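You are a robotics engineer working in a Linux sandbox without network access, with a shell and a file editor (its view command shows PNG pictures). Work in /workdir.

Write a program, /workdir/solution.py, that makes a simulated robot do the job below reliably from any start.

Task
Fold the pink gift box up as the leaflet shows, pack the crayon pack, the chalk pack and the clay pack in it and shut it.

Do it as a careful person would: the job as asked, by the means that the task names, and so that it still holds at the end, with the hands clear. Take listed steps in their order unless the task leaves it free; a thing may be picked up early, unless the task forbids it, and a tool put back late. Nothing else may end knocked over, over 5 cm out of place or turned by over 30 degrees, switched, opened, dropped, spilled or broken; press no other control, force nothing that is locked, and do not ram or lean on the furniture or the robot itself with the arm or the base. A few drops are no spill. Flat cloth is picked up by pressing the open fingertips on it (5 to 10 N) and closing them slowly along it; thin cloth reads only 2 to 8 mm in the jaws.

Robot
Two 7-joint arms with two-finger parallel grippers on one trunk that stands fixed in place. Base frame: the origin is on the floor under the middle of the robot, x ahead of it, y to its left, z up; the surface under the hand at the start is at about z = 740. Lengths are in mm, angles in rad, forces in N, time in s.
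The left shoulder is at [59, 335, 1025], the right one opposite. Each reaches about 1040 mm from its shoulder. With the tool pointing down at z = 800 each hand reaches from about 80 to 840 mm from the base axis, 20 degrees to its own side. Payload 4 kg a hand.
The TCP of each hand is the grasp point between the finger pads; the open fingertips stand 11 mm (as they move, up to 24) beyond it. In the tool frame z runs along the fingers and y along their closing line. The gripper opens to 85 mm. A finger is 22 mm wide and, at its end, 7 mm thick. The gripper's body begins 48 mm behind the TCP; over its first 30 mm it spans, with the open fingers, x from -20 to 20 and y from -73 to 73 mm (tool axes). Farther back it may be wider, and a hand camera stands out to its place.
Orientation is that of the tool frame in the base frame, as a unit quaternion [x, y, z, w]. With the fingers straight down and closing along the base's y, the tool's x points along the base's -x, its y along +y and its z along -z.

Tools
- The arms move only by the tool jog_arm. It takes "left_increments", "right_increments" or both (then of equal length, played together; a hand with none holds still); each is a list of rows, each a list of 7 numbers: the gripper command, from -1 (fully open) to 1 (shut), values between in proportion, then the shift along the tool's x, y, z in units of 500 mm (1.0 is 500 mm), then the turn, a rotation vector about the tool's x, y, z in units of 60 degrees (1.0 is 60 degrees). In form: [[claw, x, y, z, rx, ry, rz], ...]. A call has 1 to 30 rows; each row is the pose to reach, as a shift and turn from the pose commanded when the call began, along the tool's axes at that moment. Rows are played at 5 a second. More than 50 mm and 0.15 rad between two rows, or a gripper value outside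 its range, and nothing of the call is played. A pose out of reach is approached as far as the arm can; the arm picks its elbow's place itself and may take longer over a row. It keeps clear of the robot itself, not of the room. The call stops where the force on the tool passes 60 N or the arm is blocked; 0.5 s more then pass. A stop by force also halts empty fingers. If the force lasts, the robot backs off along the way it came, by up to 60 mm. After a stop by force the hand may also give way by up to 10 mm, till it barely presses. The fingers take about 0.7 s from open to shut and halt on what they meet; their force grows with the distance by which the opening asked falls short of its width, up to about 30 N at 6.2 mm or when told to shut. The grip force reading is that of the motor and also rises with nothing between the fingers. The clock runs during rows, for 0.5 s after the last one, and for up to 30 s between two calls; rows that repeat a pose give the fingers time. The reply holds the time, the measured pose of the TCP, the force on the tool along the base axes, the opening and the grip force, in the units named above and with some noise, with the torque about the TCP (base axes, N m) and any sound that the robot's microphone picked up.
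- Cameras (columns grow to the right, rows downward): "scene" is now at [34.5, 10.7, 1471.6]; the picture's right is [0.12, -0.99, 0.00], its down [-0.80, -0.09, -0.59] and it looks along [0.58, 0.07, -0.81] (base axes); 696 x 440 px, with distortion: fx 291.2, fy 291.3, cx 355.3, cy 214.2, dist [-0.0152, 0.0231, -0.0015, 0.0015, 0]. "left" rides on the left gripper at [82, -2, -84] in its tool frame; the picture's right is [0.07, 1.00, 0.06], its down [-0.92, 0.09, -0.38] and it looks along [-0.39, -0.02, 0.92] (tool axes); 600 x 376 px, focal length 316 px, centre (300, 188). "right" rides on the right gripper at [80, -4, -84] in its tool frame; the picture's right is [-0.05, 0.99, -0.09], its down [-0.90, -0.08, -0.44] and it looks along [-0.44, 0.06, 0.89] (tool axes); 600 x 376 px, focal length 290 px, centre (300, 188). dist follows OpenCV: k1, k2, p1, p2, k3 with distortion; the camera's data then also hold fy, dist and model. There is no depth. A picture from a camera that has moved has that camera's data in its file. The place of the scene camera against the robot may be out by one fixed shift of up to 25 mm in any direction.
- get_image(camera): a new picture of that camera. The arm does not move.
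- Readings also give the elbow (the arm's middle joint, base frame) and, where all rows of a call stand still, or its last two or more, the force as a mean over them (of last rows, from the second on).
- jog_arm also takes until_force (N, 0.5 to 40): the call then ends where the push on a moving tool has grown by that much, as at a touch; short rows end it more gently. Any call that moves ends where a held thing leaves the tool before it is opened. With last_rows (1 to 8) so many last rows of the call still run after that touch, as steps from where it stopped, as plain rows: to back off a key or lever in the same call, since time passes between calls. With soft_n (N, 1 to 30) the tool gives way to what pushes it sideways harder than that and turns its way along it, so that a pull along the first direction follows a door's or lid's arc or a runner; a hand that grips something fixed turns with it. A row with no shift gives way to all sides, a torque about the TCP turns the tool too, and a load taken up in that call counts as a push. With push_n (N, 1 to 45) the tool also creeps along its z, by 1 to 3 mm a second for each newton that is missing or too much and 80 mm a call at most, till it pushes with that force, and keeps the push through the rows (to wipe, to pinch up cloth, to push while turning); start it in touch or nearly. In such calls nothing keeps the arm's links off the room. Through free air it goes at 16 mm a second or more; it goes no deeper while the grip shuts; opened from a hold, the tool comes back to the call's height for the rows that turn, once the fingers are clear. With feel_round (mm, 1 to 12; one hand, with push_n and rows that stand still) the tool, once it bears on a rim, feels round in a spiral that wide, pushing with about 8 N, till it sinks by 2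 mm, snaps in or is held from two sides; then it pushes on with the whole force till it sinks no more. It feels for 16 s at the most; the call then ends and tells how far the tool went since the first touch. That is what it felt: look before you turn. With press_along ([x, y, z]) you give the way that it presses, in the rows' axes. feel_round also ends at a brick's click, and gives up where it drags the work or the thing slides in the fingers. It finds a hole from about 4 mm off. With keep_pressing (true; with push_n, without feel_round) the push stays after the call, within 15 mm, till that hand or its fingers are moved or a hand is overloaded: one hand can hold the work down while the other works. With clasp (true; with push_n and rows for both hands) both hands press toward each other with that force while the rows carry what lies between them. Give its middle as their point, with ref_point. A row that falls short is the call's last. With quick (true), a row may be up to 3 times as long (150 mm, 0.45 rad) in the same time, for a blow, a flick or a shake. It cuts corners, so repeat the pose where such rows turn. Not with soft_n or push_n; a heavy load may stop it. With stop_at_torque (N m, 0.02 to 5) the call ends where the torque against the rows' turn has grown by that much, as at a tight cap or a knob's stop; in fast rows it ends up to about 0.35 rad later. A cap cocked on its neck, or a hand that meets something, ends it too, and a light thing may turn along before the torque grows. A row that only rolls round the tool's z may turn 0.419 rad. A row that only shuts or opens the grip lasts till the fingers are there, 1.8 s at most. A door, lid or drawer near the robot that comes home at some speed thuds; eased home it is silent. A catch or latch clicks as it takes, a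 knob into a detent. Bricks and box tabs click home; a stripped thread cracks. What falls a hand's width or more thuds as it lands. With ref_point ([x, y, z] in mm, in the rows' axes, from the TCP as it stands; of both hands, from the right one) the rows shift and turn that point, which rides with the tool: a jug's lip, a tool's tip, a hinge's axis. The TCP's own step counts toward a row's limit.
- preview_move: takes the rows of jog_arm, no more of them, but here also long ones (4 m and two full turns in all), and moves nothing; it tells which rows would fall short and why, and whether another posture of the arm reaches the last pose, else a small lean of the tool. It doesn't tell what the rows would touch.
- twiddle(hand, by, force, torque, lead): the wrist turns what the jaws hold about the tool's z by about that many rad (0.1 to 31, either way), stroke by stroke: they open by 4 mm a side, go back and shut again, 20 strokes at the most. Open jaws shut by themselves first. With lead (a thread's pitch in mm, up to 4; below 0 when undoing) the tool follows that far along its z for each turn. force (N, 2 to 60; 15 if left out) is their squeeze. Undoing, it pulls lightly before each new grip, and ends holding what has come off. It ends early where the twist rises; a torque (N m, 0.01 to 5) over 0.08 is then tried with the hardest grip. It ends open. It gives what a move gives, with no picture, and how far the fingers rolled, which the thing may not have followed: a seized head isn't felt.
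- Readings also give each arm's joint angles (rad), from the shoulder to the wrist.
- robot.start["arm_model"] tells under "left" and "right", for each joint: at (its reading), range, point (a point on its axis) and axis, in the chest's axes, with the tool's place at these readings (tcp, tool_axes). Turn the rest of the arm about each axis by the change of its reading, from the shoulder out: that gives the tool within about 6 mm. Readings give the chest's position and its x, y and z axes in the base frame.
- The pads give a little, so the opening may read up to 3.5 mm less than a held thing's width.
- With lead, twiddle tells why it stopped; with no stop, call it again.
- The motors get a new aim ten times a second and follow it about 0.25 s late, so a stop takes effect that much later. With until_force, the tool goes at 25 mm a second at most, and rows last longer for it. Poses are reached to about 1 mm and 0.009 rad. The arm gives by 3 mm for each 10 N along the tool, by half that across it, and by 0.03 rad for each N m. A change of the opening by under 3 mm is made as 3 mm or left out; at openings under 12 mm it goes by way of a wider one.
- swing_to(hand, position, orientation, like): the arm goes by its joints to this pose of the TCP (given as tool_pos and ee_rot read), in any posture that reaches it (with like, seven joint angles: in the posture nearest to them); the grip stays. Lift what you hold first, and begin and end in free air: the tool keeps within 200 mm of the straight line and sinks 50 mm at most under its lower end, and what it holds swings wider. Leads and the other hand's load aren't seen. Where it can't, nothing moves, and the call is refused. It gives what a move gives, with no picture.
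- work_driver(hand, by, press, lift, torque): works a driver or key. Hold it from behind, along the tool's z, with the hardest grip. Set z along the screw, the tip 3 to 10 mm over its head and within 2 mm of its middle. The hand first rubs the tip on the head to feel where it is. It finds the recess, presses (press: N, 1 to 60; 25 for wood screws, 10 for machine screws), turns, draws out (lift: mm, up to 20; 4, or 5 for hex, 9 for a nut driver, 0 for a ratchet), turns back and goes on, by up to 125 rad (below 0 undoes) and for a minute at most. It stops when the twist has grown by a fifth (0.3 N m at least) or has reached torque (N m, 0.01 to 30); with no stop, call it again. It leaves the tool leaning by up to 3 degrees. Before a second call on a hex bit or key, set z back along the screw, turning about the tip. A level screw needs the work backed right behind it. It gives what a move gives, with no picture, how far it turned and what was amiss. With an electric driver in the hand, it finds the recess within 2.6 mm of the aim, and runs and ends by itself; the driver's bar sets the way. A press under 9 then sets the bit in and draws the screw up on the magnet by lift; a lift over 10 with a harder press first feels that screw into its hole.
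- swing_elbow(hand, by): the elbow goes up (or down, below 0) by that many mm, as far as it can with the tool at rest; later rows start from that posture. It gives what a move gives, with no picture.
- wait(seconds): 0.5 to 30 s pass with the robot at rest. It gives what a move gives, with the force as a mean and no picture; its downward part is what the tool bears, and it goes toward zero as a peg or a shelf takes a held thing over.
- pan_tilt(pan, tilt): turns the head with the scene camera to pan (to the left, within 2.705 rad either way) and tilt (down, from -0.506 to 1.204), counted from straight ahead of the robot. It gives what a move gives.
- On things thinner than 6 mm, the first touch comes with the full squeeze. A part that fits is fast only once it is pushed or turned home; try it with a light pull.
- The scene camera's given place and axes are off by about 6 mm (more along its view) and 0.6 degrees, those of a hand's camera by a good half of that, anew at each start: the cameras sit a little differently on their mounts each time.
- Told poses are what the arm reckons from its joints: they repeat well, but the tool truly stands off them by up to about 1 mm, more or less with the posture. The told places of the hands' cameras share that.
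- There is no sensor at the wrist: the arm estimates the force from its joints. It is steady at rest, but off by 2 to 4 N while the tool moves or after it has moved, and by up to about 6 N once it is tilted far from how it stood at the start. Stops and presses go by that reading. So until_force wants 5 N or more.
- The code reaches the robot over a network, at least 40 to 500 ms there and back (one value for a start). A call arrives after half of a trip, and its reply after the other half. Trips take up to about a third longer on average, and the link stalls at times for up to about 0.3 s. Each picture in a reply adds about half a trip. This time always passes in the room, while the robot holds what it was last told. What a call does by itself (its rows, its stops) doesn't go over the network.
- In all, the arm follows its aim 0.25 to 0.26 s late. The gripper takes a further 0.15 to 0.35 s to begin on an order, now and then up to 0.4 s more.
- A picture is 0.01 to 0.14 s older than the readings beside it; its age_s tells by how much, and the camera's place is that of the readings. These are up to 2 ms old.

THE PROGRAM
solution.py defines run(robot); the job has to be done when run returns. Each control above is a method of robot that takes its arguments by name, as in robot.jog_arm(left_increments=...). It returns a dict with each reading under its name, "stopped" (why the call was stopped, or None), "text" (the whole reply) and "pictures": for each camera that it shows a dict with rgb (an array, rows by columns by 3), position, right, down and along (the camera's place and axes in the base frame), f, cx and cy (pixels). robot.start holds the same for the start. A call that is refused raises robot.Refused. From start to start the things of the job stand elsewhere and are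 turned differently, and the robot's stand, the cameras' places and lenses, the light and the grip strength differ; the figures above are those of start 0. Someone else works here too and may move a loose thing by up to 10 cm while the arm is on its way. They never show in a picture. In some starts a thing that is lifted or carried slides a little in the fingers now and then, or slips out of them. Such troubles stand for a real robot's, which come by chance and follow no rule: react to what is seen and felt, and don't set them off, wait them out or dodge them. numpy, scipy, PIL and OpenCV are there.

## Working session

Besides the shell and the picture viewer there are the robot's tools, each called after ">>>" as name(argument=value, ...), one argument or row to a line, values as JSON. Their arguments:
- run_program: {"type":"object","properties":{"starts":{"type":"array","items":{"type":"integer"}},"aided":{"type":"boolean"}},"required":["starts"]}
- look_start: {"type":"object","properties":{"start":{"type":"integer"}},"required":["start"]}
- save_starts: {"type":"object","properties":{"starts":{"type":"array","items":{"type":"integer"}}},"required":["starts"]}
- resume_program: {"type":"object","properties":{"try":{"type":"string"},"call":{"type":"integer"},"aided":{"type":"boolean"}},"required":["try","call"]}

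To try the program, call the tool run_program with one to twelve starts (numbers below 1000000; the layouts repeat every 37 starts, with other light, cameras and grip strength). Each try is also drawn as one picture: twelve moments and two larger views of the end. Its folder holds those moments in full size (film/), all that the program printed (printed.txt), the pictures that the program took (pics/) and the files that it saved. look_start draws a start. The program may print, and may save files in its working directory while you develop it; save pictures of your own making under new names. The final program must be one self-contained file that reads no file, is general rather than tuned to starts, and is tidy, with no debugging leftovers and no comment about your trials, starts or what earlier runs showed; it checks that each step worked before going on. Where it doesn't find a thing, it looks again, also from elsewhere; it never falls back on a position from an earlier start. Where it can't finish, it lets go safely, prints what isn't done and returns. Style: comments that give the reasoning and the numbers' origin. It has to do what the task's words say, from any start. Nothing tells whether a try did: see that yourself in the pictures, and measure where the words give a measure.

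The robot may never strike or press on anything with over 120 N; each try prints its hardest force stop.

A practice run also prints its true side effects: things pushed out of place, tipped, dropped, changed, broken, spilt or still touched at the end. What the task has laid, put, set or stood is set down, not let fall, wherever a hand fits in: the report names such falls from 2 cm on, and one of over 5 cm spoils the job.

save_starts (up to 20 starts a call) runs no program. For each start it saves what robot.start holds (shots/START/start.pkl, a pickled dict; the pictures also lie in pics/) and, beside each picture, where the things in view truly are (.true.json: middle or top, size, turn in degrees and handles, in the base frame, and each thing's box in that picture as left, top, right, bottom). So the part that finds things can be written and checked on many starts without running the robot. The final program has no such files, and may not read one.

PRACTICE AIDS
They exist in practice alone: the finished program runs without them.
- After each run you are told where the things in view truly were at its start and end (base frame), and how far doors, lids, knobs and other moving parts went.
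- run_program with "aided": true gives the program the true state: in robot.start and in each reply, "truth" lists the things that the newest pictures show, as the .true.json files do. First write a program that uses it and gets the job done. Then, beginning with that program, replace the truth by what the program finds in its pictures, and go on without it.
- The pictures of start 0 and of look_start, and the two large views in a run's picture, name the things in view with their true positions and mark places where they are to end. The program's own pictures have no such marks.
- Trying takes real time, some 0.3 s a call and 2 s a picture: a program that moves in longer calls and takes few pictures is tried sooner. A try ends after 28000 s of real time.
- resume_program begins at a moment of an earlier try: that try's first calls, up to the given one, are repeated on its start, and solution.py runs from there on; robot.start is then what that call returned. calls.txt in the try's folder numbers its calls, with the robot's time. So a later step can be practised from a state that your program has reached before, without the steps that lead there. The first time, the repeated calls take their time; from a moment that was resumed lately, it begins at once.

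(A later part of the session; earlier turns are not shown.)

```bash
cd /workdir && cat src/a_base.py src/b_arms.py
```

```text
"""Fold the pink gift box up, pack the crayon, chalk and clay packs and shut it.

The box is a one-piece mailer of 3 mm card. The leaflet's order is: front and back
wall up, ears in, side walls up and rolled over the ears till their tabs sit in the
slots, wings and tuck flap in, lid down. One hand always holds the box while the
other one folds, and pictures or touch confirm each step before the next begins.

Box frame: the origin lies on the table under the middle of the box's floor, u points
to the lid, v to the left and w up. Lengths are in mm and angles in degrees. A side
is +1 (left) or -1 (right) and names a hand as well as a side of the box.

A crease keeps about half of the angle it was bent to, and 0.6 of it after 10 s. So
whatever has to stand at 90 degrees by itself is bent to 145..160 and held there.
"""
from collections import namedtuple
from itertools import product
import re

import cv2
import numpy as np
from scipy import ndimage
from scipy.spatial.transform import Rotation

LEFT, RIGHT = 1, -1
SIDES = (LEFT, RIGHT)
NAME = {LEFT: "left", RIGHT: "right"}
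UP = np.array([0.0, 0.0, 1.0])

# The blank's measures, taken from pictures of it. Creases lie in the card's middle.
CARD = 3.0
MID = CARD / 2
FLOOR_U, FLOOR_V = 56.6, 93.3   # half the floor, crease to crease
WALL = 58.0                     # floor crease to a wall's top
EAR_V = 90.0                    # crease between a wall and its ear
FLAP = 119.0                    # floor crease to the end of a side flap
LID, LID_V = 107.9, 81.5        # the lid's length and half its width
RIM = 61.0                      # height of a rolled side wall
SETTLE = 10.0                   # s; a held crease takes no more set after this

# The fingers: half their width, and the thickness of the tip and of the part that
# begins 6 mm behind it.
FINGER, TIP, BACKING = 11.0, 6.5, 13.0
GRIP_DEPTH = 11.0               # how far the fingertips reach below a pack's top

Pose = namedtuple("Pose", "tcp axes opening")


class Trouble(Exception):
    """A step did not work out."""


def sin(angle):
    return np.sin(np.radians(angle))


def cos(angle):
    return np.cos(np.radians(angle))


def wrap(angle, period=360):
    return (angle + period / 2) % period - period / 2


def turn(axis, angle):
    """Matrix of a turn about a unit axis (Rodrigues' formula)."""
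    x, y, z = axis
    k = np.array([[0, -z, y], [z, 0, -x], [-y, x, 0]], float)
    return np.eye(3) + sin(angle) * k + (1 - cos(angle)) * k @ k


def sweep(start, end, step=6):
    """Values after start up to end, at most step apart."""
    return np.linspace(start, end, int(abs(end - start) / step) + 2)[1:]


def leaning(back, left):
    """The box's axes, leant to the left and then to the lid."""
    return turn((0, 1, 0), back) @ turn((1, 0, 0), -left)


def tip_length(opening):
    """TCP to fingertips: they ride on 57.5 mm links, 11 mm when open and 24 when shut."""
    return np.sqrt(57.5 ** 2 - (opening / 2 - 5.5) ** 2) - 33


def hand_at(point, back=0, left=0, spin=180, opening=0, spot=(0, 0, 0)):
    """The pose that brings a spot of the fingers to a point.

    The hand points down, but for its wrist leaning back and to the left. spin is the
    bearing of its camera from u: the jaws close along v at 0 and 180, along u at 90
    and -90. spot counts from between the fingertips, along the leant box axes.
    """
    lean = leaning(back, left)
    tcp = np.asarray(point, float) + lean @ (UP * tip_length(opening) - spot)
    return Pose(tcp, lean @ turn(UP, spin) @ np.diag([1.0, -1.0, -1.0]), opening)


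def shifted(pose, by):
    return pose._replace(tcp=pose.tcp + by)


def drawn_back(pose, by):
    return shifted(pose, -by * pose.axes[:, 2])


def jaws(pose, opening, rows=4):
    """Rows that stand still while the fingers travel (0.7 s from open to shut)."""
    return [pose._replace(opening=opening)] * rows


# ---------------------------------------------------------------- arms

class ArmModel:
    """One arm's kinematics, to try a path out before it is driven."""

    def __init__(self, start, side):
        model = start["arm_model"][NAME[side]]
        chest, chest_axes = np.array(start["chest position"]), np.array(start["chest axes"])
        self.zero = np.array(model["at"])
        self.low, self.high = np.array(model["range"]).T
        self.points = chest + np.array(model["point"]) @ chest_axes
        self.axes = np.array(model["axis"]) @ chest_axes
        self.axes /= np.linalg.norm(self.axes, axis=1, keepdims=True)
        self.tcp = chest + np.array(model["tcp"]) @ chest_axes
        self.tool = Rotation.from_matrix((np.array(model["tool_axes"]) @ chest_axes).T).as_matrix()

    def forward(self, joints):
        """TCP, tool axes, and each joint's place and axis."""
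        rotation, shift, points, axes = np.eye(3), np.zeros(3), [], []
        for point, axis, angle in zip(self.points, self.axes, np.degrees(joints - self.zero)):
            points.append(rotation @ point + shift)
            axes.append(rotation @ axis)
            rotation = rotation @ turn(axis, angle)
            shift = points[-1] - rotation @ point
        return rotation @ self.tcp + shift, rotation @ self.tool, np.array(points), np.array(axes)

    def follow(self, joints, pose):
        """Go to a nearby pose by the least joint motion, as the robot does.

        Gives the joints, their places and the miss (mm; 0.01 rad counts as 1 mm).
        """
        for _ in range(8):
            tcp, tool, points, axes = self.forward(joints)
            error = np.r_[(pose.tcp - tcp) / 1000, cv2.Rodrigues(pose.axes @ tool.T)[0].ravel()]
            miss = max(1000 * abs(error[:3]).max(), 100 * abs(error[3:]).max())
            if miss < 0.5:
                break
            jacobian = np.vstack([np.cross(axes, tcp - points).T / 1000, axes.T])
            for _ in range(4):
                change = jacobian.T @ np.linalg.solve(jacobian @ jacobian.T + 1e-4 * np.eye(6), error)
                stuck = np.where(change > 0, joints >= self.high, joints <= self.low) & (change != 0)
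                if not stuck.any():
                    break
                jacobian[:, stuck] = 0
            joints = np.clip(joints + change / max(1, abs(change).max() / 0.2), self.low, self.high)
        return joints, points, miss

    def strain(self, joints, rows, limit):
        """How near a path comes to what the arm cannot do: 0 is easy, 10 or more fails.

        The search ends early once limit is passed.
        """
        # Room wanted before each joint's ends (rad). A nearly straight elbow has little
        # reach left, and the arm tends to come out of it with the elbow hanging down.
        room_low = np.array([0.2, 0.2, 0.2, 0.6, 0.2, 0.2, 0.2])
        worst = 0.0
        for pose in rows:
            joints, points, miss = self.follow(joints, pose)
            near = np.maximum(1 - (joints - self.low) / room_low, 1 - (self.high - joints) / 0.2)
            # The robot does not know the room, so keep the elbow high and near the trunk.
            elbow = points[3] - points[1]
            stray = max(0, abs(elbow[1]) - 220, 120 - elbow[2]) / 50
            worst = max(worst, near.clip(0).sum() + stray + (10 + miss if miss > 2 else 0))
            if worst > limit:
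                break
        return worst


def rows_between(a, b, count):
    spin = cv2.Rodrigues(a.axes.T @ b.axes)[0]
    return [Pose(a.tcp + (b.tcp - a.tcp) * t, a.axes @ cv2.Rodrigues(spin * t)[0], b.opening)
            for t in np.arange(1, count + 1) / count]


def angle_between(a, b):
    """The turn from one pose to another, in rad."""
    return np.linalg.norm(cv2.Rodrigues(a.axes.T @ b.axes)[0])


def twist_between(a, b):
    """By how much the hand spins about its fingers from one pose to another."""
    r = a.axes.T @ b.axes
    return np.degrees(np.arctan2(r[0, 1] - r[1, 0], r[0, 0] + r[1, 1]))


def spun(pose, angle):
    return pose._replace(axes=pose.axes @ turn(UP, -angle))


def either_way_round(a, b):
    """Two paths from a to b, since the wrist's last joint has just under one full turn."""
    short = twist_between(a, b)
    twists = (sweep(0, twist, 60) for twist in (short, short - np.copysign(360, short)))
    return [list(map(spun, rows_between(a, spun(b, -short), len(twist)), twist)) for twist in twists]


def cut_into_rows(paths, step=40):
    """Cut paths of equal length into rows under jog_arm's 50 mm and 0.15 rad."""
    rows = [[] for _ in paths]
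    for i in range(1, len(paths[0])):
        count = 1 + int(max(max(np.linalg.norm(p[i].tcp - p[i - 1].tcp) / step,
                                angle_between(p[i - 1], p[i]) / 0.13) for p in paths))
        for out, path in zip(rows, paths):
            out += rows_between(path[i - 1], path[i], count)
    return rows


class Hands:
    """Drives the hands through poses in the base frame and keeps the last readings."""

    def __init__(self, robot):
        self.robot = robot
        self.reading = robot.start
        self.model = {side: ArmModel(robot.start, side) for side in SIDES}
        self.aim = {side: self.pose(side) for side in SIDES}

    def read(self, side, what):
        return np.array(self.reading[f"{NAME[side]}_{what}"], float)

    def pose(self, side):
        return Pose(self.read(side, "tool_pos"), Rotation.from_quat(self.read(side, "ee_rot")).as_matrix(),
                    self.opening(side))

    def opening(self, side):
        return float(np.clip(self.read(side, "opening"), 0, 85))

    def joints(self, side):
        return self.read(side, "joint angles")

    def lift_force(self, side):
        return self.read(side, "contact_force")[2]

    def wait(self, seconds):
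        self.reading = self.robot.wait(seconds=seconds)

    def settle_for_measured(self, side):
        self.aim[side] = self.pose(side)._replace(opening=self.aim[side].opening)

    def increment(self, side, pose):
        tcp, axes, _ = self.aim[side]
        return [float(1 - 2 * pose.opening / 85), *(axes.T @ (pose.tcp - tcp) / 500).tolist(),
                *(Rotation.from_matrix(axes.T @ pose.axes).as_rotvec() / np.radians(60)).tolist()]

    def move(self, paths, step=40):
        """Drive {side: poses}; step is the longest row, so it sets the speed."""
        rows = dict(zip(paths, cut_into_rows([[self.aim[s], *paths[s]] for s in paths], step)))
        stops = 0
        while any(rows.values()):
            before, count = dict(self.aim), len(next(iter(rows.values())))
            self.reading = self.robot.jog_arm(
                **{f"{NAME[s]}_increments": [self.increment(s, p) for p in rows[s][:30]] for s in rows})
            stopped = self.reading["stopped"]
            if not stopped:
                for side in rows:
                    self.aim[side], rows[side] = rows[side][:30][-1], rows[side][30:]
                    self.check_arrival(side)
                continue
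            for side in SIDES:
                self.settle_for_measured(side)
            stops += 1
            if "left the tool" not in stopped or stops > 8:
                raise Trouble(stopped)
            # Card that slides off a finger ends a call like this too. Go on from that
            # row, and give the holding hand its press back, which any stop takes away.
            row = re.search(r"row (\d+)", stopped)
            done = min(int(row.group(1)), count) - 1 if row else 0
            rest = [[self.aim[s], *rows.get(s, [before[s]] * count)[done:]] for s in SIDES]
            rows = dict(zip(SIDES, cut_into_rows(rest, 45)))

    def easiest(self, side, paths):
        """The index of the path that strains the arm least. Of like ones, a shorter or an
        earlier one wins."""
        least, choice = np.inf, 0
        for i, path in enumerate(paths):
            rows = cut_into_rows([[self.aim[side], *path]])[0]
            strain = self.model[side].strain(self.joints(side), rows, least) + 0.02 * len(rows) + 0.01 * i
            if strain < least:
                least, choice = strain, i
        return choice

    def press(self, poses, force):
        """Lower {side: pose of first touch} until each hand bears down with this force.

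        Arm and fingers give by 0.3 to 0.8 mm for each newton, so 0.35 hardly overshoots.
        """
        self.move({s: [shifted(pose, 12 * UP)] for s, pose in poses.items()})
        free = {s: self.lift_force(s) for s in poses}
        missing = dict.fromkeys(poses, force)
        for _ in range(7):
            poses = {s: shifted(pose, -0.35 * missing[s] * UP) for s, pose in poses.items()}
            self.move({s: [pose] for s, pose in poses.items()}, step=4)
            missing = {s: force + free[s] - self.lift_force(s) for s in poses}
            if max(missing.values()) < 2 + 0.05 * force:
                return
        raise Trouble("there is nothing to press on")

    def check_arrival(self, side):
        """A hand that fell short counts on from where it is. Under load it gives way by
        up to 0.9 mm and 0.004 rad for each newton, which is no falling short."""
        load = np.linalg.norm(self.read(side, "contact_force"))
        pose, aim = self.pose(side), self.aim[side]
        if np.linalg.norm(pose.tcp - aim.tcp) > 5 + 0.9 * load or angle_between(pose, aim) > 0.04 + 0.004 * load:
            self.settle_for_measured(side)
```

```bash
cd /workdir && cat src/c_vision.py src/d_paths.py
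```

```text
# ---------------------------------------------------------------- the box as a model

Panel = namedtuple("Panel", "parent crease outward outline")
FRONT, BACK = -1, 1


def blank_panels():
    """Each panel with its crease and its outline (u, v) on the flat blank."""
    def both_sides(half):
        return half + [(u, -v) for u, v in half[::-1]]

    def both_ends(half):
        return half + [(-u, v) for u, v in half[::-1]]

    panels = {
        "floor": Panel(None, 0, (0, 0), both_sides([(-FLOOR_U, FLOOR_V), (FLOOR_U, FLOOR_V)])),
        "front": Panel("floor", FLOOR_U, (-1, 0),
                       both_sides([(-FLOOR_U, EAR_V), (-113.8, EAR_V), (-113.8, 10), (-107, 7), (-104, 2)])),
        "back": Panel("floor", FLOOR_U, (1, 0), both_sides([(FLOOR_U, EAR_V), (114.6, EAR_V)])),
        "lid": Panel("back", 114.6, (1, 0), both_sides([(114.6, LID_V), (222.5, LID_V)])),
        "tuck": Panel("lid", 222.5, (1, 0),
                      both_sides([(222.5, 76.4), (254, 76.4), (262, 74), (268, 69), (272, 62), (272.8, 55)])),
    }
    for side in SIDES:
        def add(name, parent, crease, outline):
            panels[name, side] = Panel(parent, crease, (0, side), [(u, side * v) for u, v in outline])

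        for end, wall in ((FRONT, "front"), (BACK, "back")):
            ear = ((59, EAR_V), (59, 140.5), (96, 140.5), (110, 115), (111.5, EAR_V))
            add(wall + " ear", wall, EAR_V, [(end * u, v) for u, v in ear])
        add("outer", "floor", FLOOR_V, both_ends([(57.5, FLOOR_V), (57.5, 151.3)]))
        add("top", ("outer", side), 151.3, both_ends([(53.5, 151.3), (53.5, 157.8)]))
        tab = ((40, 211.6), (39, 214.2), (20, 214.2), (19, 211.6))
        add("inner", ("top", side), 157.8, both_ends([(53.4, 157.8), (50.4, 211.6), *tab]))
        bow = ((116, LID_V), (120, 96), (131, 110), (146, 121.5), (164, 129.5))
        add("wing", "lid", LID_V, [*bow, (198.4, 129.5), (215.3, LID_V)])
    return panels


PANELS = blank_panels()


def along_outline(outline, spacing=5):
    """Points on a closed outline, clear of its corners, and its outward normal at each."""
    corners = np.array(outline, float)
    sense = np.sign(cv2.contourArea(corners.astype(np.float32), oriented=True))
    points, normals = [], []
    for a, b in zip(corners, np.roll(corners, -1, axis=0)):
        length = np.linalg.norm(b - a)
        for t in np.linspace(0, 1, int(length / spacing) + 1)[1:-1]:
            points.append(a + t * (b - a))
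            normals.append(sense * np.array([b[1] - a[1], a[0] - b[0]]) / length)
    return np.array(points), np.array(normals)


class Box:
    """Where the box stands, and by how much its creases are folded."""

    def __init__(self, place, yaw, folds=()):
        self.place, self.yaw, self.folds = np.array(place, float), yaw, dict(folds)
        self.axes = turn(UP, yaw)

    def moved(self, x, y, yaw):
        return Box(self.place + (x, y, 0), self.yaw + yaw, self.folds)

    def folded(self, folds):
        return Box(self.place, self.yaw, {**self.folds, **folds})

    def to_base(self, points):
        return self.place + np.asarray(points, float) @ self.axes.T

    def from_base(self, points):
        return (points - self.place) @ self.axes

    def pose_to_base(self, pose):
        return Pose(self.to_base(pose.tcp), self.axes @ pose.axes, pose.opening)

    def pose_from_base(self, pose):
        return Pose(self.from_base(pose.tcp), self.axes.T @ pose.axes, pose.opening)

    def on_face(self, name, flat, eye):
        """Blank points (u, v) of a panel in the box frame, on the face turned to the eye."""
        points, normal = np.c_[flat, np.zeros(len(flat))], UP
        while name != "floor":
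            parent, crease, (u, v), _ = PANELS[name]
            hinge, fold = crease * np.array([u, v, 0]), turn((v, -u, 0), self.folds.get(name, 0))
            points, normal, name = hinge + (points - hinge) @ fold.T, fold @ normal, parent
        return points + MID * (UP + normal * np.sign(normal @ (self.from_base(eye) - points[0])))


# ---------------------------------------------------------------- pictures

class View:
    """A picture and its camera. mount corrects the camera's told pose: a shift (mm)
    and a turn (degrees) along the camera's own axes."""

    def __init__(self, picture, mount=np.zeros(6)):
        self.picture = picture
        axes = np.column_stack([picture["right"], picture["down"], picture["along"]])
        self.place = picture["position"] + axes @ mount[:3]
        self.axes = axes @ cv2.Rodrigues(np.radians(mount[3:]))[0]

    def project(self, points):
        picture = self.picture
        x, y, z = np.moveaxis((points - self.place) @ self.axes, -1, 0)
        x, y = (np.clip(c / np.maximum(z, 1), -20, 20) for c in (x, y))
        k1, k2, p1, p2, k3 = picture.get("dist", np.zeros(5))
        r = np.minimum(x * x + y * y, 2.5)      # the polynomial only holds within the picture
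        gain = 1 + k1 * r + k2 * r ** 2 + k3 * r ** 3
        x, y = (x * gain + 2 * p1 * x * y + p2 * (r + 2 * x * x),
                y * gain + 2 * p2 * x * y + p1 * (r + 2 * y * y))
        return np.stack([picture["cx"] + picture["f"] * x, picture["cy"] + picture.get("fy", picture["f"]) * y], -1)

    def colours(self, pixels):
        """The colours at a 2-D array of pixels; NaN outside the picture."""
        return pick(self.picture["rgb"], pixels)

    def plan_view(self, grid):
        return self.colours(self.project(grid.points))


def pick(image, pixels):
    pixels = np.clip(pixels, -9, 9999).astype(np.float32)
    return cv2.remap(image.astype(np.float32), pixels, None, cv2.INTER_LINEAR, borderValue=(np.nan,) * 3)


class Grid:
    """Square cells on a level plane round a point; rows run along x, columns along y."""

    def __init__(self, centre, radius, cell):
        steps = np.arange(-(radius // cell), radius // cell + 1) * cell
        x, y = np.meshgrid(steps, steps, indexing="ij")
        self.points, self.cell = np.stack([x, y, 0 * x], -1) + np.array(centre, float), cell

    def cells(self, points):
        """Column and row of points."""
        return (points - self.points[0, 0])[..., 1::-1] / self.cell

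    def paint(self, polygons):
        return paint(self.points.shape, [self.cells(p) for p in polygons])


def paint(shape, polygons):
    mask = np.zeros(shape[:2], np.uint8)
    for polygon in polygons:
        cv2.fillPoly(mask, [np.round(16 * polygon).astype(np.int32)], 1, shift=4)
    return mask


def tint(rgb):
    """How far red and blue outweigh green; a log ratio, which shadows leave as it is."""
    return np.log((rgb[..., 0] + rgb[..., 2] + 16) / (2 * rgb[..., 1] + 16))


PINK = 0.21     # whatever the colour cast, the card's tint lies this far above the table's


def faces(box, eye, names=PANELS):
    return [box.to_base(box.on_face(name, PANELS[name].outline, eye)) for name in names]


def find_blank(view, centre, radius):
    """Search a plan view for the flat blank's shape, at any turn. None if it isn't there."""
    grid, patch = Grid(centre, radius + 300, 6), Grid((0, 0, 0), 312, 6)
    pink = tint(view.plan_view(grid))
    pink = np.nan_to_num(np.clip((pink - np.nanmedian(pink)) / PINK, 0, 1), nan=0.3)     # unseen: undecided
    best, box = 0.4, None
    for yaw in range(-180, 180, 2):
        shape = patch.paint(faces(Box((0, 0, 0), yaw), UP))
        border = cv2.dilate(shape, np.ones((11, 11))) - shape
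        contrast = cv2.filter2D(pink, -1, shape / shape.sum() - border / border.sum())
        if contrast.max() > best:
            best, box = contrast.max(), Box(grid.points.reshape(-1, 3)[contrast.argmax()], yaw)
    return box


def outline_in_view(view, box, name):
    """Points on a panel's outline (box frame), their pixels and the normals there."""
    flat, outward = along_outline(PANELS[name].outline)
    points = box.on_face(name, flat, view.place)
    pixels = view.project(box.to_base(points))
    ahead, out = (view.project(box.to_base(box.on_face(name, flat + step, view.place))) - pixels
                  for step in (outward[:, ::-1] * (1, -1), outward))
    normals = ahead[:, ::-1] * (1, -1) / (np.linalg.norm(ahead, axis=1, keepdims=True) + 1e-9)
    return points, pixels, normals * np.sign((normals * out).sum(1, keepdims=True))


def edge_marks(view, box, names, reach):
    """Where these panels should stand out against the table, look for the step from pink
    to grey, up to reach pixels away. Gives model points, found pixels and normals."""
    points, pixels, normals = map(np.vstack, zip(*(outline_in_view(view, box, name) for name in names)))
    offsets = np.arange(-reach - 4, reach + 4.1, 0.25)
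    lines = pixels[:, None] + offsets[:, None] * normals[:, None]
    model = pick(paint(view.picture["rgb"].shape, [view.project(f) for f in faces(box, view.place)]), lines)
    rgb = view.colours(lines)
    keep = (np.isfinite(rgb).all(axis=(1, 2)) & (model[:, offsets > 2] == 0).all(1)
            & (model[:, (offsets > -5) & (offsets < -2)] > 0).all(1))
    if not keep.any():
        return points[keep], pixels[keep], normals[keep]
    points, lines, normals, rgb = points[keep], lines[keep], normals[keep], rgb[keep]
    # Unlike the tint, the excess over green falls off evenly across a blurred edge,
    # toward black as well as toward grey.
    excess = rgb @ (1, -2 * np.exp(np.median(tint(rgb[:, -1]))), 1)
    fall = -ndimage.gaussian_filter1d(excess, 4, axis=1, order=1)
    each, at = np.arange(len(fall)), 16 + fall[:, 16:-16].argmax(1)
    inside, outside = (each, at - 16), (each, at + 16)
    seen = ((tint(rgb[inside]) - tint(rgb[outside]) > 0.4 * PINK) & (abs(offsets[at]) < reach)
            & (rgb[outside][:, 1] > 0.5 * rgb[inside][:, 1]))       # else a black finger hides it
    return points[seen], lines[each, at][seen], normals[seen]


def misfit(view, box, marks):
    points, pixels, normals = marks
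    return ((view.project(box.to_base(points)) - pixels) * normals).sum(1)


def best_fit(errors, x, scale):
    """Gauss-Newton steps in which errors well over scale hardly count."""
    for _ in range(10):
        error = errors(x)
        slopes = np.column_stack([(errors(x + step) - error) / 0.01 for step in 0.01 * np.eye(len(x))])
        weighted = slopes.T / (1 + (error / scale) ** 2)
        x = x - np.linalg.solve(weighted @ slopes + 0.1 * np.eye(len(x)), weighted @ error)
    return x


REACHES = (20, 12, 6, 3)        # pixels; each round searches closer to the last fit


def locate(view, box, names):
    """The box's place and turn from the outline of these panels. None if it doesn't fit."""
    for reach in REACHES:
        marks = edge_marks(view, box, names, reach)
        if len(marks[0]) < 25:
            return None
        box = box.moved(*best_fit(lambda x: misfit(view, box.moved(*x), marks), np.zeros(3), reach / 4))
    return box if np.median(abs(misfit(view, box, marks))) < 1 else None


def calibrate(box, pictures):
    """The flat blank's pose and both hand cameras' mounts, from (side, picture) pairs.

    A mount's error turns with the hand and the blank does not, so pictures at several
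    spins tell the two apart. The mounts are known to about 4 mm and 0.4 degrees.
    """
    spread = np.tile([4, 4, 4, 0.4, 0.4, 0.4], 2)

    def unpack(x):
        mounts = dict(zip(SIDES, np.split(x[3:] * spread, 2)))
        return box.moved(*x[:3]), mounts, [View(picture, mounts[side]) for side, picture in pictures]

    def errors(x):
        blank, _, views = unpack(x)
        return np.concatenate([misfit(v, blank, m) for v, m in zip(views, marks)] + [x[3:]])

    x = np.zeros(15)
    for reach in REACHES:
        blank, _, views = unpack(x)
        marks = [edge_marks(view, blank, PANELS, reach) for view in views]
        x = best_fit(errors, x, reach / 4)
    if min(len(m[0]) for m in marks) < 60 or np.percentile(abs(errors(x)), 80) > 1.2:
        return None
    return unpack(x)[:2]


# Each pack's usual size and the hues of its wrapper. Sizes differ by up to 8 percent.
PACKS = {"clay": ((71, 40.5, 20), (205, 245)),
         "crayon": ((88, 46, 18), (38, 72)),
         "chalk": ((82, 42, 22), (105, 175))}
BOARD = 6.0         # the packs lie on a board of this thickness
Pack = namedtuple("Pack", "name centre yaw length width")


def hue_and_depth(rgb, grey):
    """Hue and saturation, with grey as the white point. Dark pixels count as pale."""
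    rgb = np.nan_to_num(rgb / grey).astype(np.float32)
    return cv2.cvtColor(rgb, cv2.COLOR_RGB2HSV)[..., 0], np.ptp(rgb, axis=-1) / (rgb.max(-1) + 0.1)


def grey_of(view):
    """The colour of the table and floor, which make up most of the paler pixels."""
    rgb = view.picture["rgb"][::4, ::4].reshape(-1, 3).astype(float)
    rgb = rgb[(rgb.min(1) > 0.6 * rgb.max(1)) & (rgb[:, 1] > 50)]
    return np.median(rgb[tint(rgb) <= np.median(tint(rgb))], axis=0)


def find_pack(view, name, centre, radius, tolerance):
    """The patch of the wrapper's colour that is nearest to the pack in size, or None.

    centre lies at half the pack's height: there the outline of its top and of the sides
    that the camera sees comes out even about the true middle.
    """
    (length, width, height), (low, high) = PACKS[name]
    grid = Grid(centre, radius, 1 if radius < 250 else 2)
    hue, depth = hue_and_depth(view.plan_view(grid), grey_of(view))
    pack = None
    for least in (0.2, 0.3, 0.4):       # glare pales a wrapper, and the board is bluish
        wrapper = ((hue > low) & (hue < high) & (depth > least)).astype(np.uint8)
        for contour in cv2.findContours(cv2.morphologyEx(wrapper, cv2.MORPH_CLOSE, np.ones((3, 3))),
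                                        cv2.RETR_EXTERNAL, cv2.CHAIN_APPROX_SIMPLE)[0]:
            rim = grid.points[contour[:, 0, 1], contour[:, 0, 0], :2]
            (x, y), (a, b), yaw = cv2.minAreaRect(rim.astype(np.float32))
            yaw += 90 * (a < b)
            sight = (view.place - (x, y, centre[2])) @ turn(UP, yaw)
            size = (max(a, b), min(a, b)) - height * abs(sight[:2]) / sight[2]
            miss = abs(size / (length, width) - 1).sum()
            if miss < tolerance:
                tolerance, pack = miss, Pack(name, np.array([x, y, centre[2]]), yaw, *size)
    return pack


class TableMap:
    """What lies round the flat blank, from one picture of the head camera."""

    def __init__(self, view, blank, packs):
        self.grid = grid = Grid((500, 150, blank.place[2]), 600, 4)
        rgb, grey = np.nan_to_num(view.plan_view(grid)), grey_of(view)
        # Table and shadows are smooth. Things and the table's own edge show sharp detail,
        # and the blur widens them by some 15 mm, which serves as a margin. Specks don't count.
        bare = cv2.dilate(grid.paint(faces(blank, view.place)), np.ones((7, 7))) == 0
        fine, coarse = (cv2.GaussianBlur(np.log(rgb + 25) * bare[..., None], (0, 0), blur)
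                        / (cv2.GaussianBlur(1.0 * bare, (0, 0), blur)[..., None] + 1e-6) for blur in (1, 2.7))
        detail = ndimage.binary_erosion(bare, iterations=2) & (abs(fine - coarse).max(-1) > 0.018)
        labels = ndimage.label(detail)[0]
        self.things = detail & (np.bincount(labels.ravel()) > 100)[labels]
        # Whatever has a strong colour and is no pack may be as tall as a bottle.
        self.raised = (hue_and_depth(rgb, grey)[1] > 0.45) & (rgb.max(-1) > 0.6 * grey.mean())
        self.tall = self.raised.copy()
        for pack in packs:
            self.tall &= np.linalg.norm(grid.points - pack.centre, axis=-1) > 80

    def work_place(self):
        """Where to fold: on bare table, as near as may be to where both arms work best."""
        def strip(front, back, half):
            return [np.array([(front, -half, 0), (front, half, 0), (back, half, 0), (back, -half, 0)])]

        # Most of the front wall may overhang the table. Beyond the side flaps, the fingers
        # need room over low things and the leaning hands need room over tall ones.
        lying = [face for face in faces(Box((0, 0, 0), 0), UP) if face[:, 0].min() > -60] + strip(-66, 0, 150)
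        needs = ((self.things, lying), (self.raised, strip(-45, 45, 270)), (self.tall, strip(-58, 220, 390)))
        patch, best = Grid((0, 0, 0), 460, self.grid.cell), np.inf
        x, y, _ = np.moveaxis(self.grid.points, -1, 0)
        for yaw in range(-30, 21, 5):
            cost = ((x - 470) / 80) ** 2 + ((y - 150) / 100) ** 2 + (yaw / 20) ** 2
            for blocked, shapes in needs:
                zone = patch.paint([shape @ turn(UP, yaw).T for shape in shapes])
                cost = cost + 0.2 * cv2.filter2D(blocked.astype(np.float32), -1, zone.astype(np.float32))
            if cost.min() < best:
                best, place = cost.min(), Box(self.grid.points.reshape(-1, 3)[cost.argmin()], yaw)
        return place


# ---------------------------------------------------------------- poses, mostly in the box frame

def aside(side):
    """In the base frame: out of the head camera's sight, and over the tallest things."""
    return hand_at((500, side * 330, 1040), 0, side * 10, 90)


def home(side, spin=180, opening=0):
    """Beside and above the box: clear of it at every stage, and with all of it in view."""
    return hand_at((40, side * 170, 200), 0, side * 25, spin, opening)


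def on_wall(end, angle, radius, v, off=0):
    """A point of the front or back wall folded by angle, off mm outside its middle."""
    return np.array([end * (FLOOR_U + radius * cos(angle) + off * sin(angle)), v,
                     MID + radius * sin(angle) - off * cos(angle)])


def on_raised_blank(angle, radius, v):
    """A point of the floor and front wall, raised as one about the back crease."""
    return np.array([FLOOR_U - radius * cos(angle), v, MID + radius * sin(angle)])


def on_flap(side, angle, radius):
    return np.array([0, side * (FLOOR_V + radius * cos(angle)), 1 + radius * sin(angle)])


def behind_back_wall(side, angle, radius, v):
    """The shut fingertips' front corner on the outside of the back wall or the lid."""
    return hand_at(on_wall(BACK, angle, radius, side * v, MID), np.interp(angle, (50, 90, 105), (0, 12, 0)),
                   side * 42, spot=(-FINGER, side * TIP, 0))


def ear_push(side, end, crease_v, height, first, last):
    """Two paths: the shut fingers push an ear or a wing round its upright crease from the
    first angle to the last, and they come back. They push 38 mm from the crease, and low
    down, so that the wall is not bent. The hand leans outward, and away from the lid."""
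    corners = np.array([(x, k * y, z) for x in (-FINGER, FINGER) for k in (-1, 1)
                        for y, z in ((TIP, 0), (BACKING, -6))])

    def pusher(angle, gap=0, up=0, radius=38):
        back, out = (-22, 42) if end == BACK else (8, 30)
        pose = hand_at((end * FLOOR_U, side * crease_v, height + up), back * np.clip(angle / 90, 0, 1), side * out)
        along = np.array([-end * sin(angle), side * cos(angle), 0])
        ahead = np.array([-end * cos(angle), -side * sin(angle), 0])
        return shifted(pose, radius * along - (MID + gap + (corners @ pose.axes.T @ ahead).max()) * ahead)

    return ([pusher(0, 25, 70, 85), pusher(first, 25, 0, 70), pusher(first, 25), *map(pusher, sweep(first, last, 7))],
            [*map(pusher, sweep(last, 80, 12)), pusher(80, 15, 70)])


def on_tuck(side, angle=0, opening=0):
    """Jaws round the tuck flap. As it is bent forward the lid leans back a little, which
    bends the crease further without bringing the wrist down on the table."""
    lid = 0.15 * angle
    point = (57.5 + LID * sin(lid) - 20 * sin(angle), side * 30, MID + WALL + LID * cos(lid) + 20 * cos(angle))
    return hand_at(point, -angle, side * 35, 90, opening)


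def lid_contacts(lid, tuck, behind):
    """Points on the outside of lid and tuck flap, behind mm and 28 mm from their crease."""
    def way(angle):
        return np.array([-sin(angle), 0, cos(angle)])

    crease = (57.5, -14, MID + WALL) + LID * way(lid)
    return (crease - behind * way(lid) + MID * way(lid - 90),
            crease + 28 * way(lid + tuck) + MID * way(lid + tuck - 90))


def on_lid(lid, behind, opening, back=0):
    """The right hand's rear fingertip on the lid; the other finger stands before the tuck."""
    return hand_at(lid_contacts(lid, 0, behind)[0], back, -25, 90, opening, (opening / 2, -FINGER, 0))


def astride_lid(lid, tuck):
    """One fingertip on the lid and one on the tuck flap: the opening sets their angle."""
    span = np.subtract(*lid_contacts(lid, tuck, 34))
    return on_lid(lid, 34, np.linalg.norm(span), np.degrees(np.arctan2(-span[2], span[0])))
```

```bash
cd /workdir && sed -n 1,300p src/e_job.py
```

```text
# ---------------------------------------------------------------- the job

class Job:
    def __init__(self, robot):
        self.robot = robot
        self.hands = Hands(robot)
        self.box = self.map = None
        self.packs = {}                 # where each was last seen
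        self.mounts = {side: np.zeros(6) for side in SIDES}
        self.scene_shift = np.zeros(3)
        self.table = 740.0              # as the task tells it, until it is touched

    # -------- moving, in the box frame

    def aim(self, side):
        return self.box.pose_from_base(self.hands.aim[side])

    def tip(self, side):
        pose = self.box.pose_from_base(self.hands.pose(side))
        return drawn_back(pose, -tip_length(pose.opening)).tcp

    def drive(self, side, path, step=40):
        self.hands.move({side: [self.box.pose_to_base(pose) for pose in path]}, step)

    def press(self, side, pose, force):
        self.hands.press({side: self.box.pose_to_base(pose)}, force)

    def swing(self, side, *poses):
        """Go to whichever of these poses in the base frame the arm reaches best."""
        ways = [way for pose in poses for way in either_way_round(self.hands.aim[side], pose)]
        self.hands.move({side: ways[self.hands.easiest(side, ways)]})

    def approach(self, side, path):
        """Go to the start of a path by way of home, where the hand has room to spin."""
        a, b = (home(side, 180 + twist_between(home(side), pose), pose.opening) for pose in (self.aim(side), path[0]))
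        ways = [[a, *way] for way in either_way_round(a, b)]
        choice = self.hands.easiest(side, [[self.box.pose_to_base(pose) for pose in way + path] for way in ways])
        self.drive(side, ways[choice] + path[:1])

    def grip(self, side, pose, thickness, down):
        """Shut the jaws on card that should lie between them, and bear down on it a little."""
        self.drive(side, [pose, *jaws(pose, 0), shifted(pose, -down * UP)._replace(opening=0)])
        return abs(self.hands.opening(side) - thickness) < 2

    def let_go(self, side, opening=24):
        pose = shifted(self.aim(side), 4 * UP)._replace(opening=opening)
        self.drive(side, [*jaws(pose, opening), drawn_back(pose, 70)])

    def lift_off(self, side):
        self.drive(side, [shifted(self.aim(side), 60 * UP)], step=20)

    # -------- looking

    def picture(self, camera):
        return self.robot.get_image(camera=camera)["pictures"][camera]

    def hand_view(self, side):
        return View(self.picture(NAME[side]), self.mounts[side])

    def scene_view(self, pan):
        self.robot.pan_tilt(pan=pan, tilt=1.0)
        self.hands.wait(0.5)
        view = View(self.picture("scene"))
        view.place += self.scene_shift
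        return view

    def look(self, side):
        """Find the box anew from home, by the panels whose folds are certain."""
        self.approach(side, [home(side)])
        return self.hand_view(side)

    def stands(self, view, name, low, high):
        return True

    # -------- the flat blank

    def find_blank_by_head(self):
        for pan in (0.1, 0.7, -0.5):
            view = self.scene_view(pan)
            blank = find_blank(view, (500, 100, self.table), 500)
            if blank:
                return view, blank
        raise Trouble("the flat box is nowhere to be seen")

    def find_blank_by_hand(self):
        """From where the left hand is, else from over the place where the head sees it."""
        blank = find_blank(self.hand_view(LEFT), self.box.place, 200)
        if not blank:
            self.box = Box(self.find_blank_by_head()[1].place, 0)
            self.approach(LEFT, [home(LEFT, 90)])
            blank = find_blank(self.hand_view(LEFT), self.box.place, 200)
        if not blank:
            raise Trouble("the hand camera does not see the flat box")
        return blank

    def drag(self, blank, goal):
        """Slide the blank under two fingertips, whose pads grip it better than the table does."""
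        turned = wrap(goal.yaw - blank.yaw)
        start, end = Box(blank.to_base((20, 0, 0)), -turned / 2), Box(goal.to_base((20, 0, 0)), turned / 2)
        touch = {s: hand_at((0, s * 105, CARD), 0, s * 25, 90, spot=(0, s * FINGER, 0)) for s in SIDES}
        self.box = start
        self.hands.move({s: [start.pose_to_base(shifted(touch[s], up * UP)) for up in (150, 20)] for s in SIDES})
        self.hands.press({s: start.pose_to_base(touch[s]) for s in SIDES}, 12)
        self.table += np.mean([self.tip(s)[2] for s in SIDES]) - CARD - FINGER * sin(25)
        pressed = {s: self.aim(s) for s in SIDES}
        shift = (end.place - start.place)[:2]
        self.hands.move({s: [start.moved(*t * shift, t * turned).pose_to_base(pressed[s]) for t in sweep(0, 1, 0.1)]
                         for s in SIDES}, step=8)
        self.box = Box((*goal.place[:2], self.table), 0)
        self.hands.move({s: [shifted(self.hands.aim[s], 40 * UP), self.box.pose_to_base(home(s, 90))] for s in SIDES})

    def lay_out(self):
        """Bring the blank to where both arms reach all of it, and measure it there."""
        for side in SIDES:
            self.swing(side, aside(side))
        view, seen = self.find_blank_by_head()
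        self.box = seen
        blank = self.find_blank_by_hand()
        if np.linalg.norm(blank.place - seen.place) < 45:       # more is no camera error
            self.scene_shift = blank.place - seen.place
            view.place += self.scene_shift
        self.note_packs(view, PACKS)
        self.map = TableMap(view, Box(seen.place + self.scene_shift, seen.yaw), self.packs.values())
        goal = self.map.work_place()
        for _ in range(7):
            # Over 50 degrees at a time would bring one hand in front of the other.
            share = min(1, 50 / (abs(wrap(goal.yaw - blank.yaw)) + 1))
            self.drag(blank, blank.moved(*share * (goal.place - blank.place)[:2], share * wrap(goal.yaw - blank.yaw)))
            blank = self.find_blank_by_hand()
            if np.linalg.norm((blank.place - goal.place)[:2]) < 22 and abs(wrap(blank.yaw - goal.yaw)) < 7:
                if self.measure(blank):
                    return
                blank = self.find_blank_by_hand()
        raise Trouble("the flat box does not come to its work place")

    def measure(self, blank):
        pictures = []
        for spin in (0, 90, 180):
            self.hands.move({s: [blank.pose_to_base(home(s, spin))] for s in SIDES})
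            pictures += [(s, self.picture(NAME[s])) for s in SIDES]
        self.hands.move({s: [blank.pose_to_base(home(s, 90))] for s in SIDES})
        result = calibrate(blank, pictures)
        if result:
            self.box, self.mounts = result
        return bool(result)

    # -------- front and back wall

    def raise_blank(self):
        """With the back wall held down, stand floor and front wall up and grip the wall.

        Flat card cannot be pinched, so the pad of one open finger is pushed 9 mm into its
        front edge (8 N) and lifts it by friction. The crease then keeps it some 25 mm off
        the table, and the finger goes in again, well under the edge, to raise it fully.
        """
        edge, v = 2 * FLOOR_U + 57.6, -25       # v is beside the thumb notch

        def pad(point, back, left=0, under=0, opening=60):
            return hand_at(point, back, left, 90, opening, (-opening / 2, 0, under))

        def lifting(angle, radius=edge - 9):
            return pad(on_raised_blank(angle, radius, v) - np.interp(angle, (0, 8), (4, 0.5)) * UP, -8)

        def raising(angle, opening=60):
            return pad(on_raised_blank(angle, edge - 9, v), np.interp(angle, (50, 82), (-15, -8)),
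                       np.interp(angle, (20, 70), (0, -35)), 20, opening)

        path = [pad((-125, v, 120), -8), pad((-122, v, 10), -8)]
        self.approach(RIGHT, path)
        self.drive(RIGHT, path)
        self.drive(RIGHT, [pad((-122, v, -2.5), -8), lifting(0)], step=4)
        self.drive(RIGHT, [lifting(angle) for angle in sweep(0, 40, 2.5)])
        self.drive(RIGHT, [lifting(32, edge - 7), lifting(24, edge - 5), lifting(18, edge - 3), lifting(16, edge + 12),
                           pad((-125, v, 30), -15), pad((-125, v, 4), -15), pad((-99, v, 4), -15)], step=9)
        self.drive(RIGHT, [raising(angle) for angle in sweep(8, 82, 3)])
        hold = on_raised_blank(82, 2 * FLOOR_U + 28, v)
        self.drive(RIGHT, [pad(hold, -8, -35, 0, opening) for opening in (60, 52, 44, 36, 28, 18, 10, 0, 0, 0, 0)])
        if abs(self.hands.opening(RIGHT) - CARD) < 2:
            return True
        self.let_go(RIGHT)
        return False

    def fold_front_wall(self):
        def holding(floor, wall, down):
            """The floor raised about the back crease; wall is the grip's angle to the table."""
            point = on_raised_blank(floor, 2 * FLOOR_U, -25) + (-28 * cos(wall), 0, 28 * sin(wall) - down)
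            return hand_at(point, wall - 90, -35, 90)

        on_back_wall = hand_at((95, 0, CARD), 17, 25, 90, spot=(TIP, FINGER, 0))
        self.approach(LEFT, [shifted(on_back_wall, 60 * UP)])
        self.press(LEFT, on_back_wall, 28)
        if not any(self.raise_blank() for _ in range(3)):
            raise Trouble("the front wall cannot be lifted")
        self.drive(LEFT, [shifted(on_back_wall, by) for by in ((5, 0, 15), (15, 250, 40))])
        # Laying the floor down again under an upright grip folds the front wall, and
        # leaves the back wall and the lid half raised.
        self.drive(RIGHT, [holding(floor, min(floor, 90), 6) for floor in sweep(82, 102)])
        self.hands.wait(SETTLE / 2)
        self.drive(RIGHT, [holding(floor, 90, min(3, floor / 25)) for floor in sweep(102, 0)])
        # At 139 degrees the wall's ears lie on the side flaps.
        self.drive(RIGHT, [holding(0, wall, 6) for wall in sweep(90, 139)])
        self.hands.wait(SETTLE)
        self.drive(RIGHT, [holding(0, wall, 4) for wall in sweep(139, 84)])
        on_side_flap = hand_at((0, 170, CARD), 0, 25, 90, 80, (0, FINGER, 0))
        self.approach(LEFT, [shifted(on_side_flap, 90 * UP)])
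        self.press(LEFT, on_side_flap, 40)
        self.let_go(RIGHT)
        self.box = self.box.folded({"front": 80, "back": 50})
        view = self.look(RIGHT)
        if not (self.stands(view, "front", 65, 100) and self.stands(view, "back", 35, 100)):
            raise Trouble("the front wall does not stay up")

    def fold_back_wall(self):
        """Reach under the lid's wing, then slide down to the wall and push it far over.

        From 139 degrees on its ears bend on the side flaps. They spring back from a push
        of 22 N, which gives the 145 degrees that the wall needs, but not from much more.
        """
        def pushing(angle, down=0):
            pose = behind_back_wall(RIGHT, angle, np.interp(angle, (85, 105), (120, 48)),
                                    np.interp(angle, (80, 98), (105, 77)))
            return shifted(pose, -down * UP)

        path = [shifted(pushing(22), (12, -100, 25)), shifted(pushing(22), (12, 0, -10)),
                *map(pushing, [*sweep(22, 80), *sweep(80, 105, 2.5), *sweep(105, 145)]), pushing(152, 4), pushing(155, 9)]
        self.approach(RIGHT, path)
        self.drive(RIGHT, path, step=20)
        self.hands.wait(SETTLE)
        self.drive(RIGHT, [*(behind_back_wall(RIGHT, angle, 48, 77) for angle in sweep(152, 90, 8)),
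                           *(shifted(behind_back_wall(RIGHT, 90, 48, v), (25, 0, 10)) for v in (77, 190))])
        self.box = self.box.folded({"back": 87})
        if not self.stands(self.look(RIGHT), "back", 78, 100):
            raise Trouble("the back wall does not stay up")

    # -------- ears and side walls

    def push_round(self, side, name, *where):
        """Fold an ear or a wing; a second try is made if it does not stay in."""
        for _ in range(2):
            there, back = ear_push(side, *where)
            self.approach(side, there)
            self.drive(side, there)
            self.hands.wait(SETTLE)
            self.drive(side, back)
            self.box = self.box.folded({(name, side): 94})
            if self.stands(self.look(side), (name, side), 75, 115):
                return
        raise Trouble(f"the {NAME[side]} {name} does not stay in")

    def fold_ears(self):
        for side in (RIGHT, LEFT):
            self.push_round(side, "front ear", FRONT, EAR_V, 15, 0, 163)
            self.push_round(side, "back ear", BACK, EAR_V, 15, -25, 164)    # it is bent back a bit
            if side == RIGHT:
                self.take_front_wall()
                self.lift_off(LEFT)
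        # The pushes have drawn the back wall outward, and it stays where it is put.
        path = [behind_back_wall(LEFT, angle, 120, v) for angle, v in ((70, 190), (70, 105), (96, 105), (75, 105), (75, 190))]
        self.approach(LEFT, path)
        self.drive(LEFT, path, step=12)

    def take_front_wall(self):
        """The side walls only roll over the ears while both walls stand at 82..91 degrees."""
        pose = hand_at((-57.8, -40, 25), -3, -35, 90, 30)
        self.approach(RIGHT, [drawn_back(pose, 110), pose])
        if not self.grip(RIGHT, pose, CARD, 5):
            raise Trouble("the front wall is not between the jaws")

    def take_side_wall(self, side):
        pose = hand_at((-10, side * 90, 35), -6, opening=26)
        self.drive(side, jaws(shifted(pose, 40 * UP), 26))
        if not self.grip(side, pose, 3 * CARD + 0.6, 3):
            raise Trouble(f"the {NAME[side]} wall is not three layers thick")

    def roll_side(self, side):
        """The other hand tips the box so that the fingers get under the side flap. They stand
        it up, roll it over the ears from inside open jaws and pinch it flat."""
        def under(point, out, opening=0, depth=18):
            """The back of the inner finger at a point, depth mm from its tip."""
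            return hand_at(point, -6, side * out, 180, opening, (0, -side * (opening / 2 + BACKING), depth))

        def pad(v, w, out=0, opening=42, which=1):
            """The tip of the outer (1) or inner (-1) pad, or the middle (0), at a point."""
            return hand_at((0, side * v, w), -6, side * out, 180, opening, (0, which * side * opening / 2, 0))

        def tipped(angle):
            roll, pivot = turn((1, 0, 0), side * angle), np.array([0, -side * (120 if side == LEFT else 105), MID])
            return Pose(pivot + roll @ (holder.tcp - pivot), roll @ holder.axes, 0)

        holder, below = self.aim(-side), under(on_flap(side, 20, FLAP), 40)
        path = [shifted(below, (0, side * 32, up)) for up in (40, 0)]
        self.approach(side, path + [pad(95, 7)])
        self.drive(side, path)
        self.drive(-side, [tipped(angle) for angle in sweep(0, 13, 2)])
        self.drive(side, [below], step=10)
        self.drive(-side, [tipped(angle) for angle in sweep(13, 0, 2)])
        self.drive(side, [*(under(on_flap(side, angle, FLAP), 40) for angle in sweep(20, 50)),
                          *(under(on_flap(side, angle, 107), np.interp(angle, (50, 90), (40, 25)), depth=6)
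```

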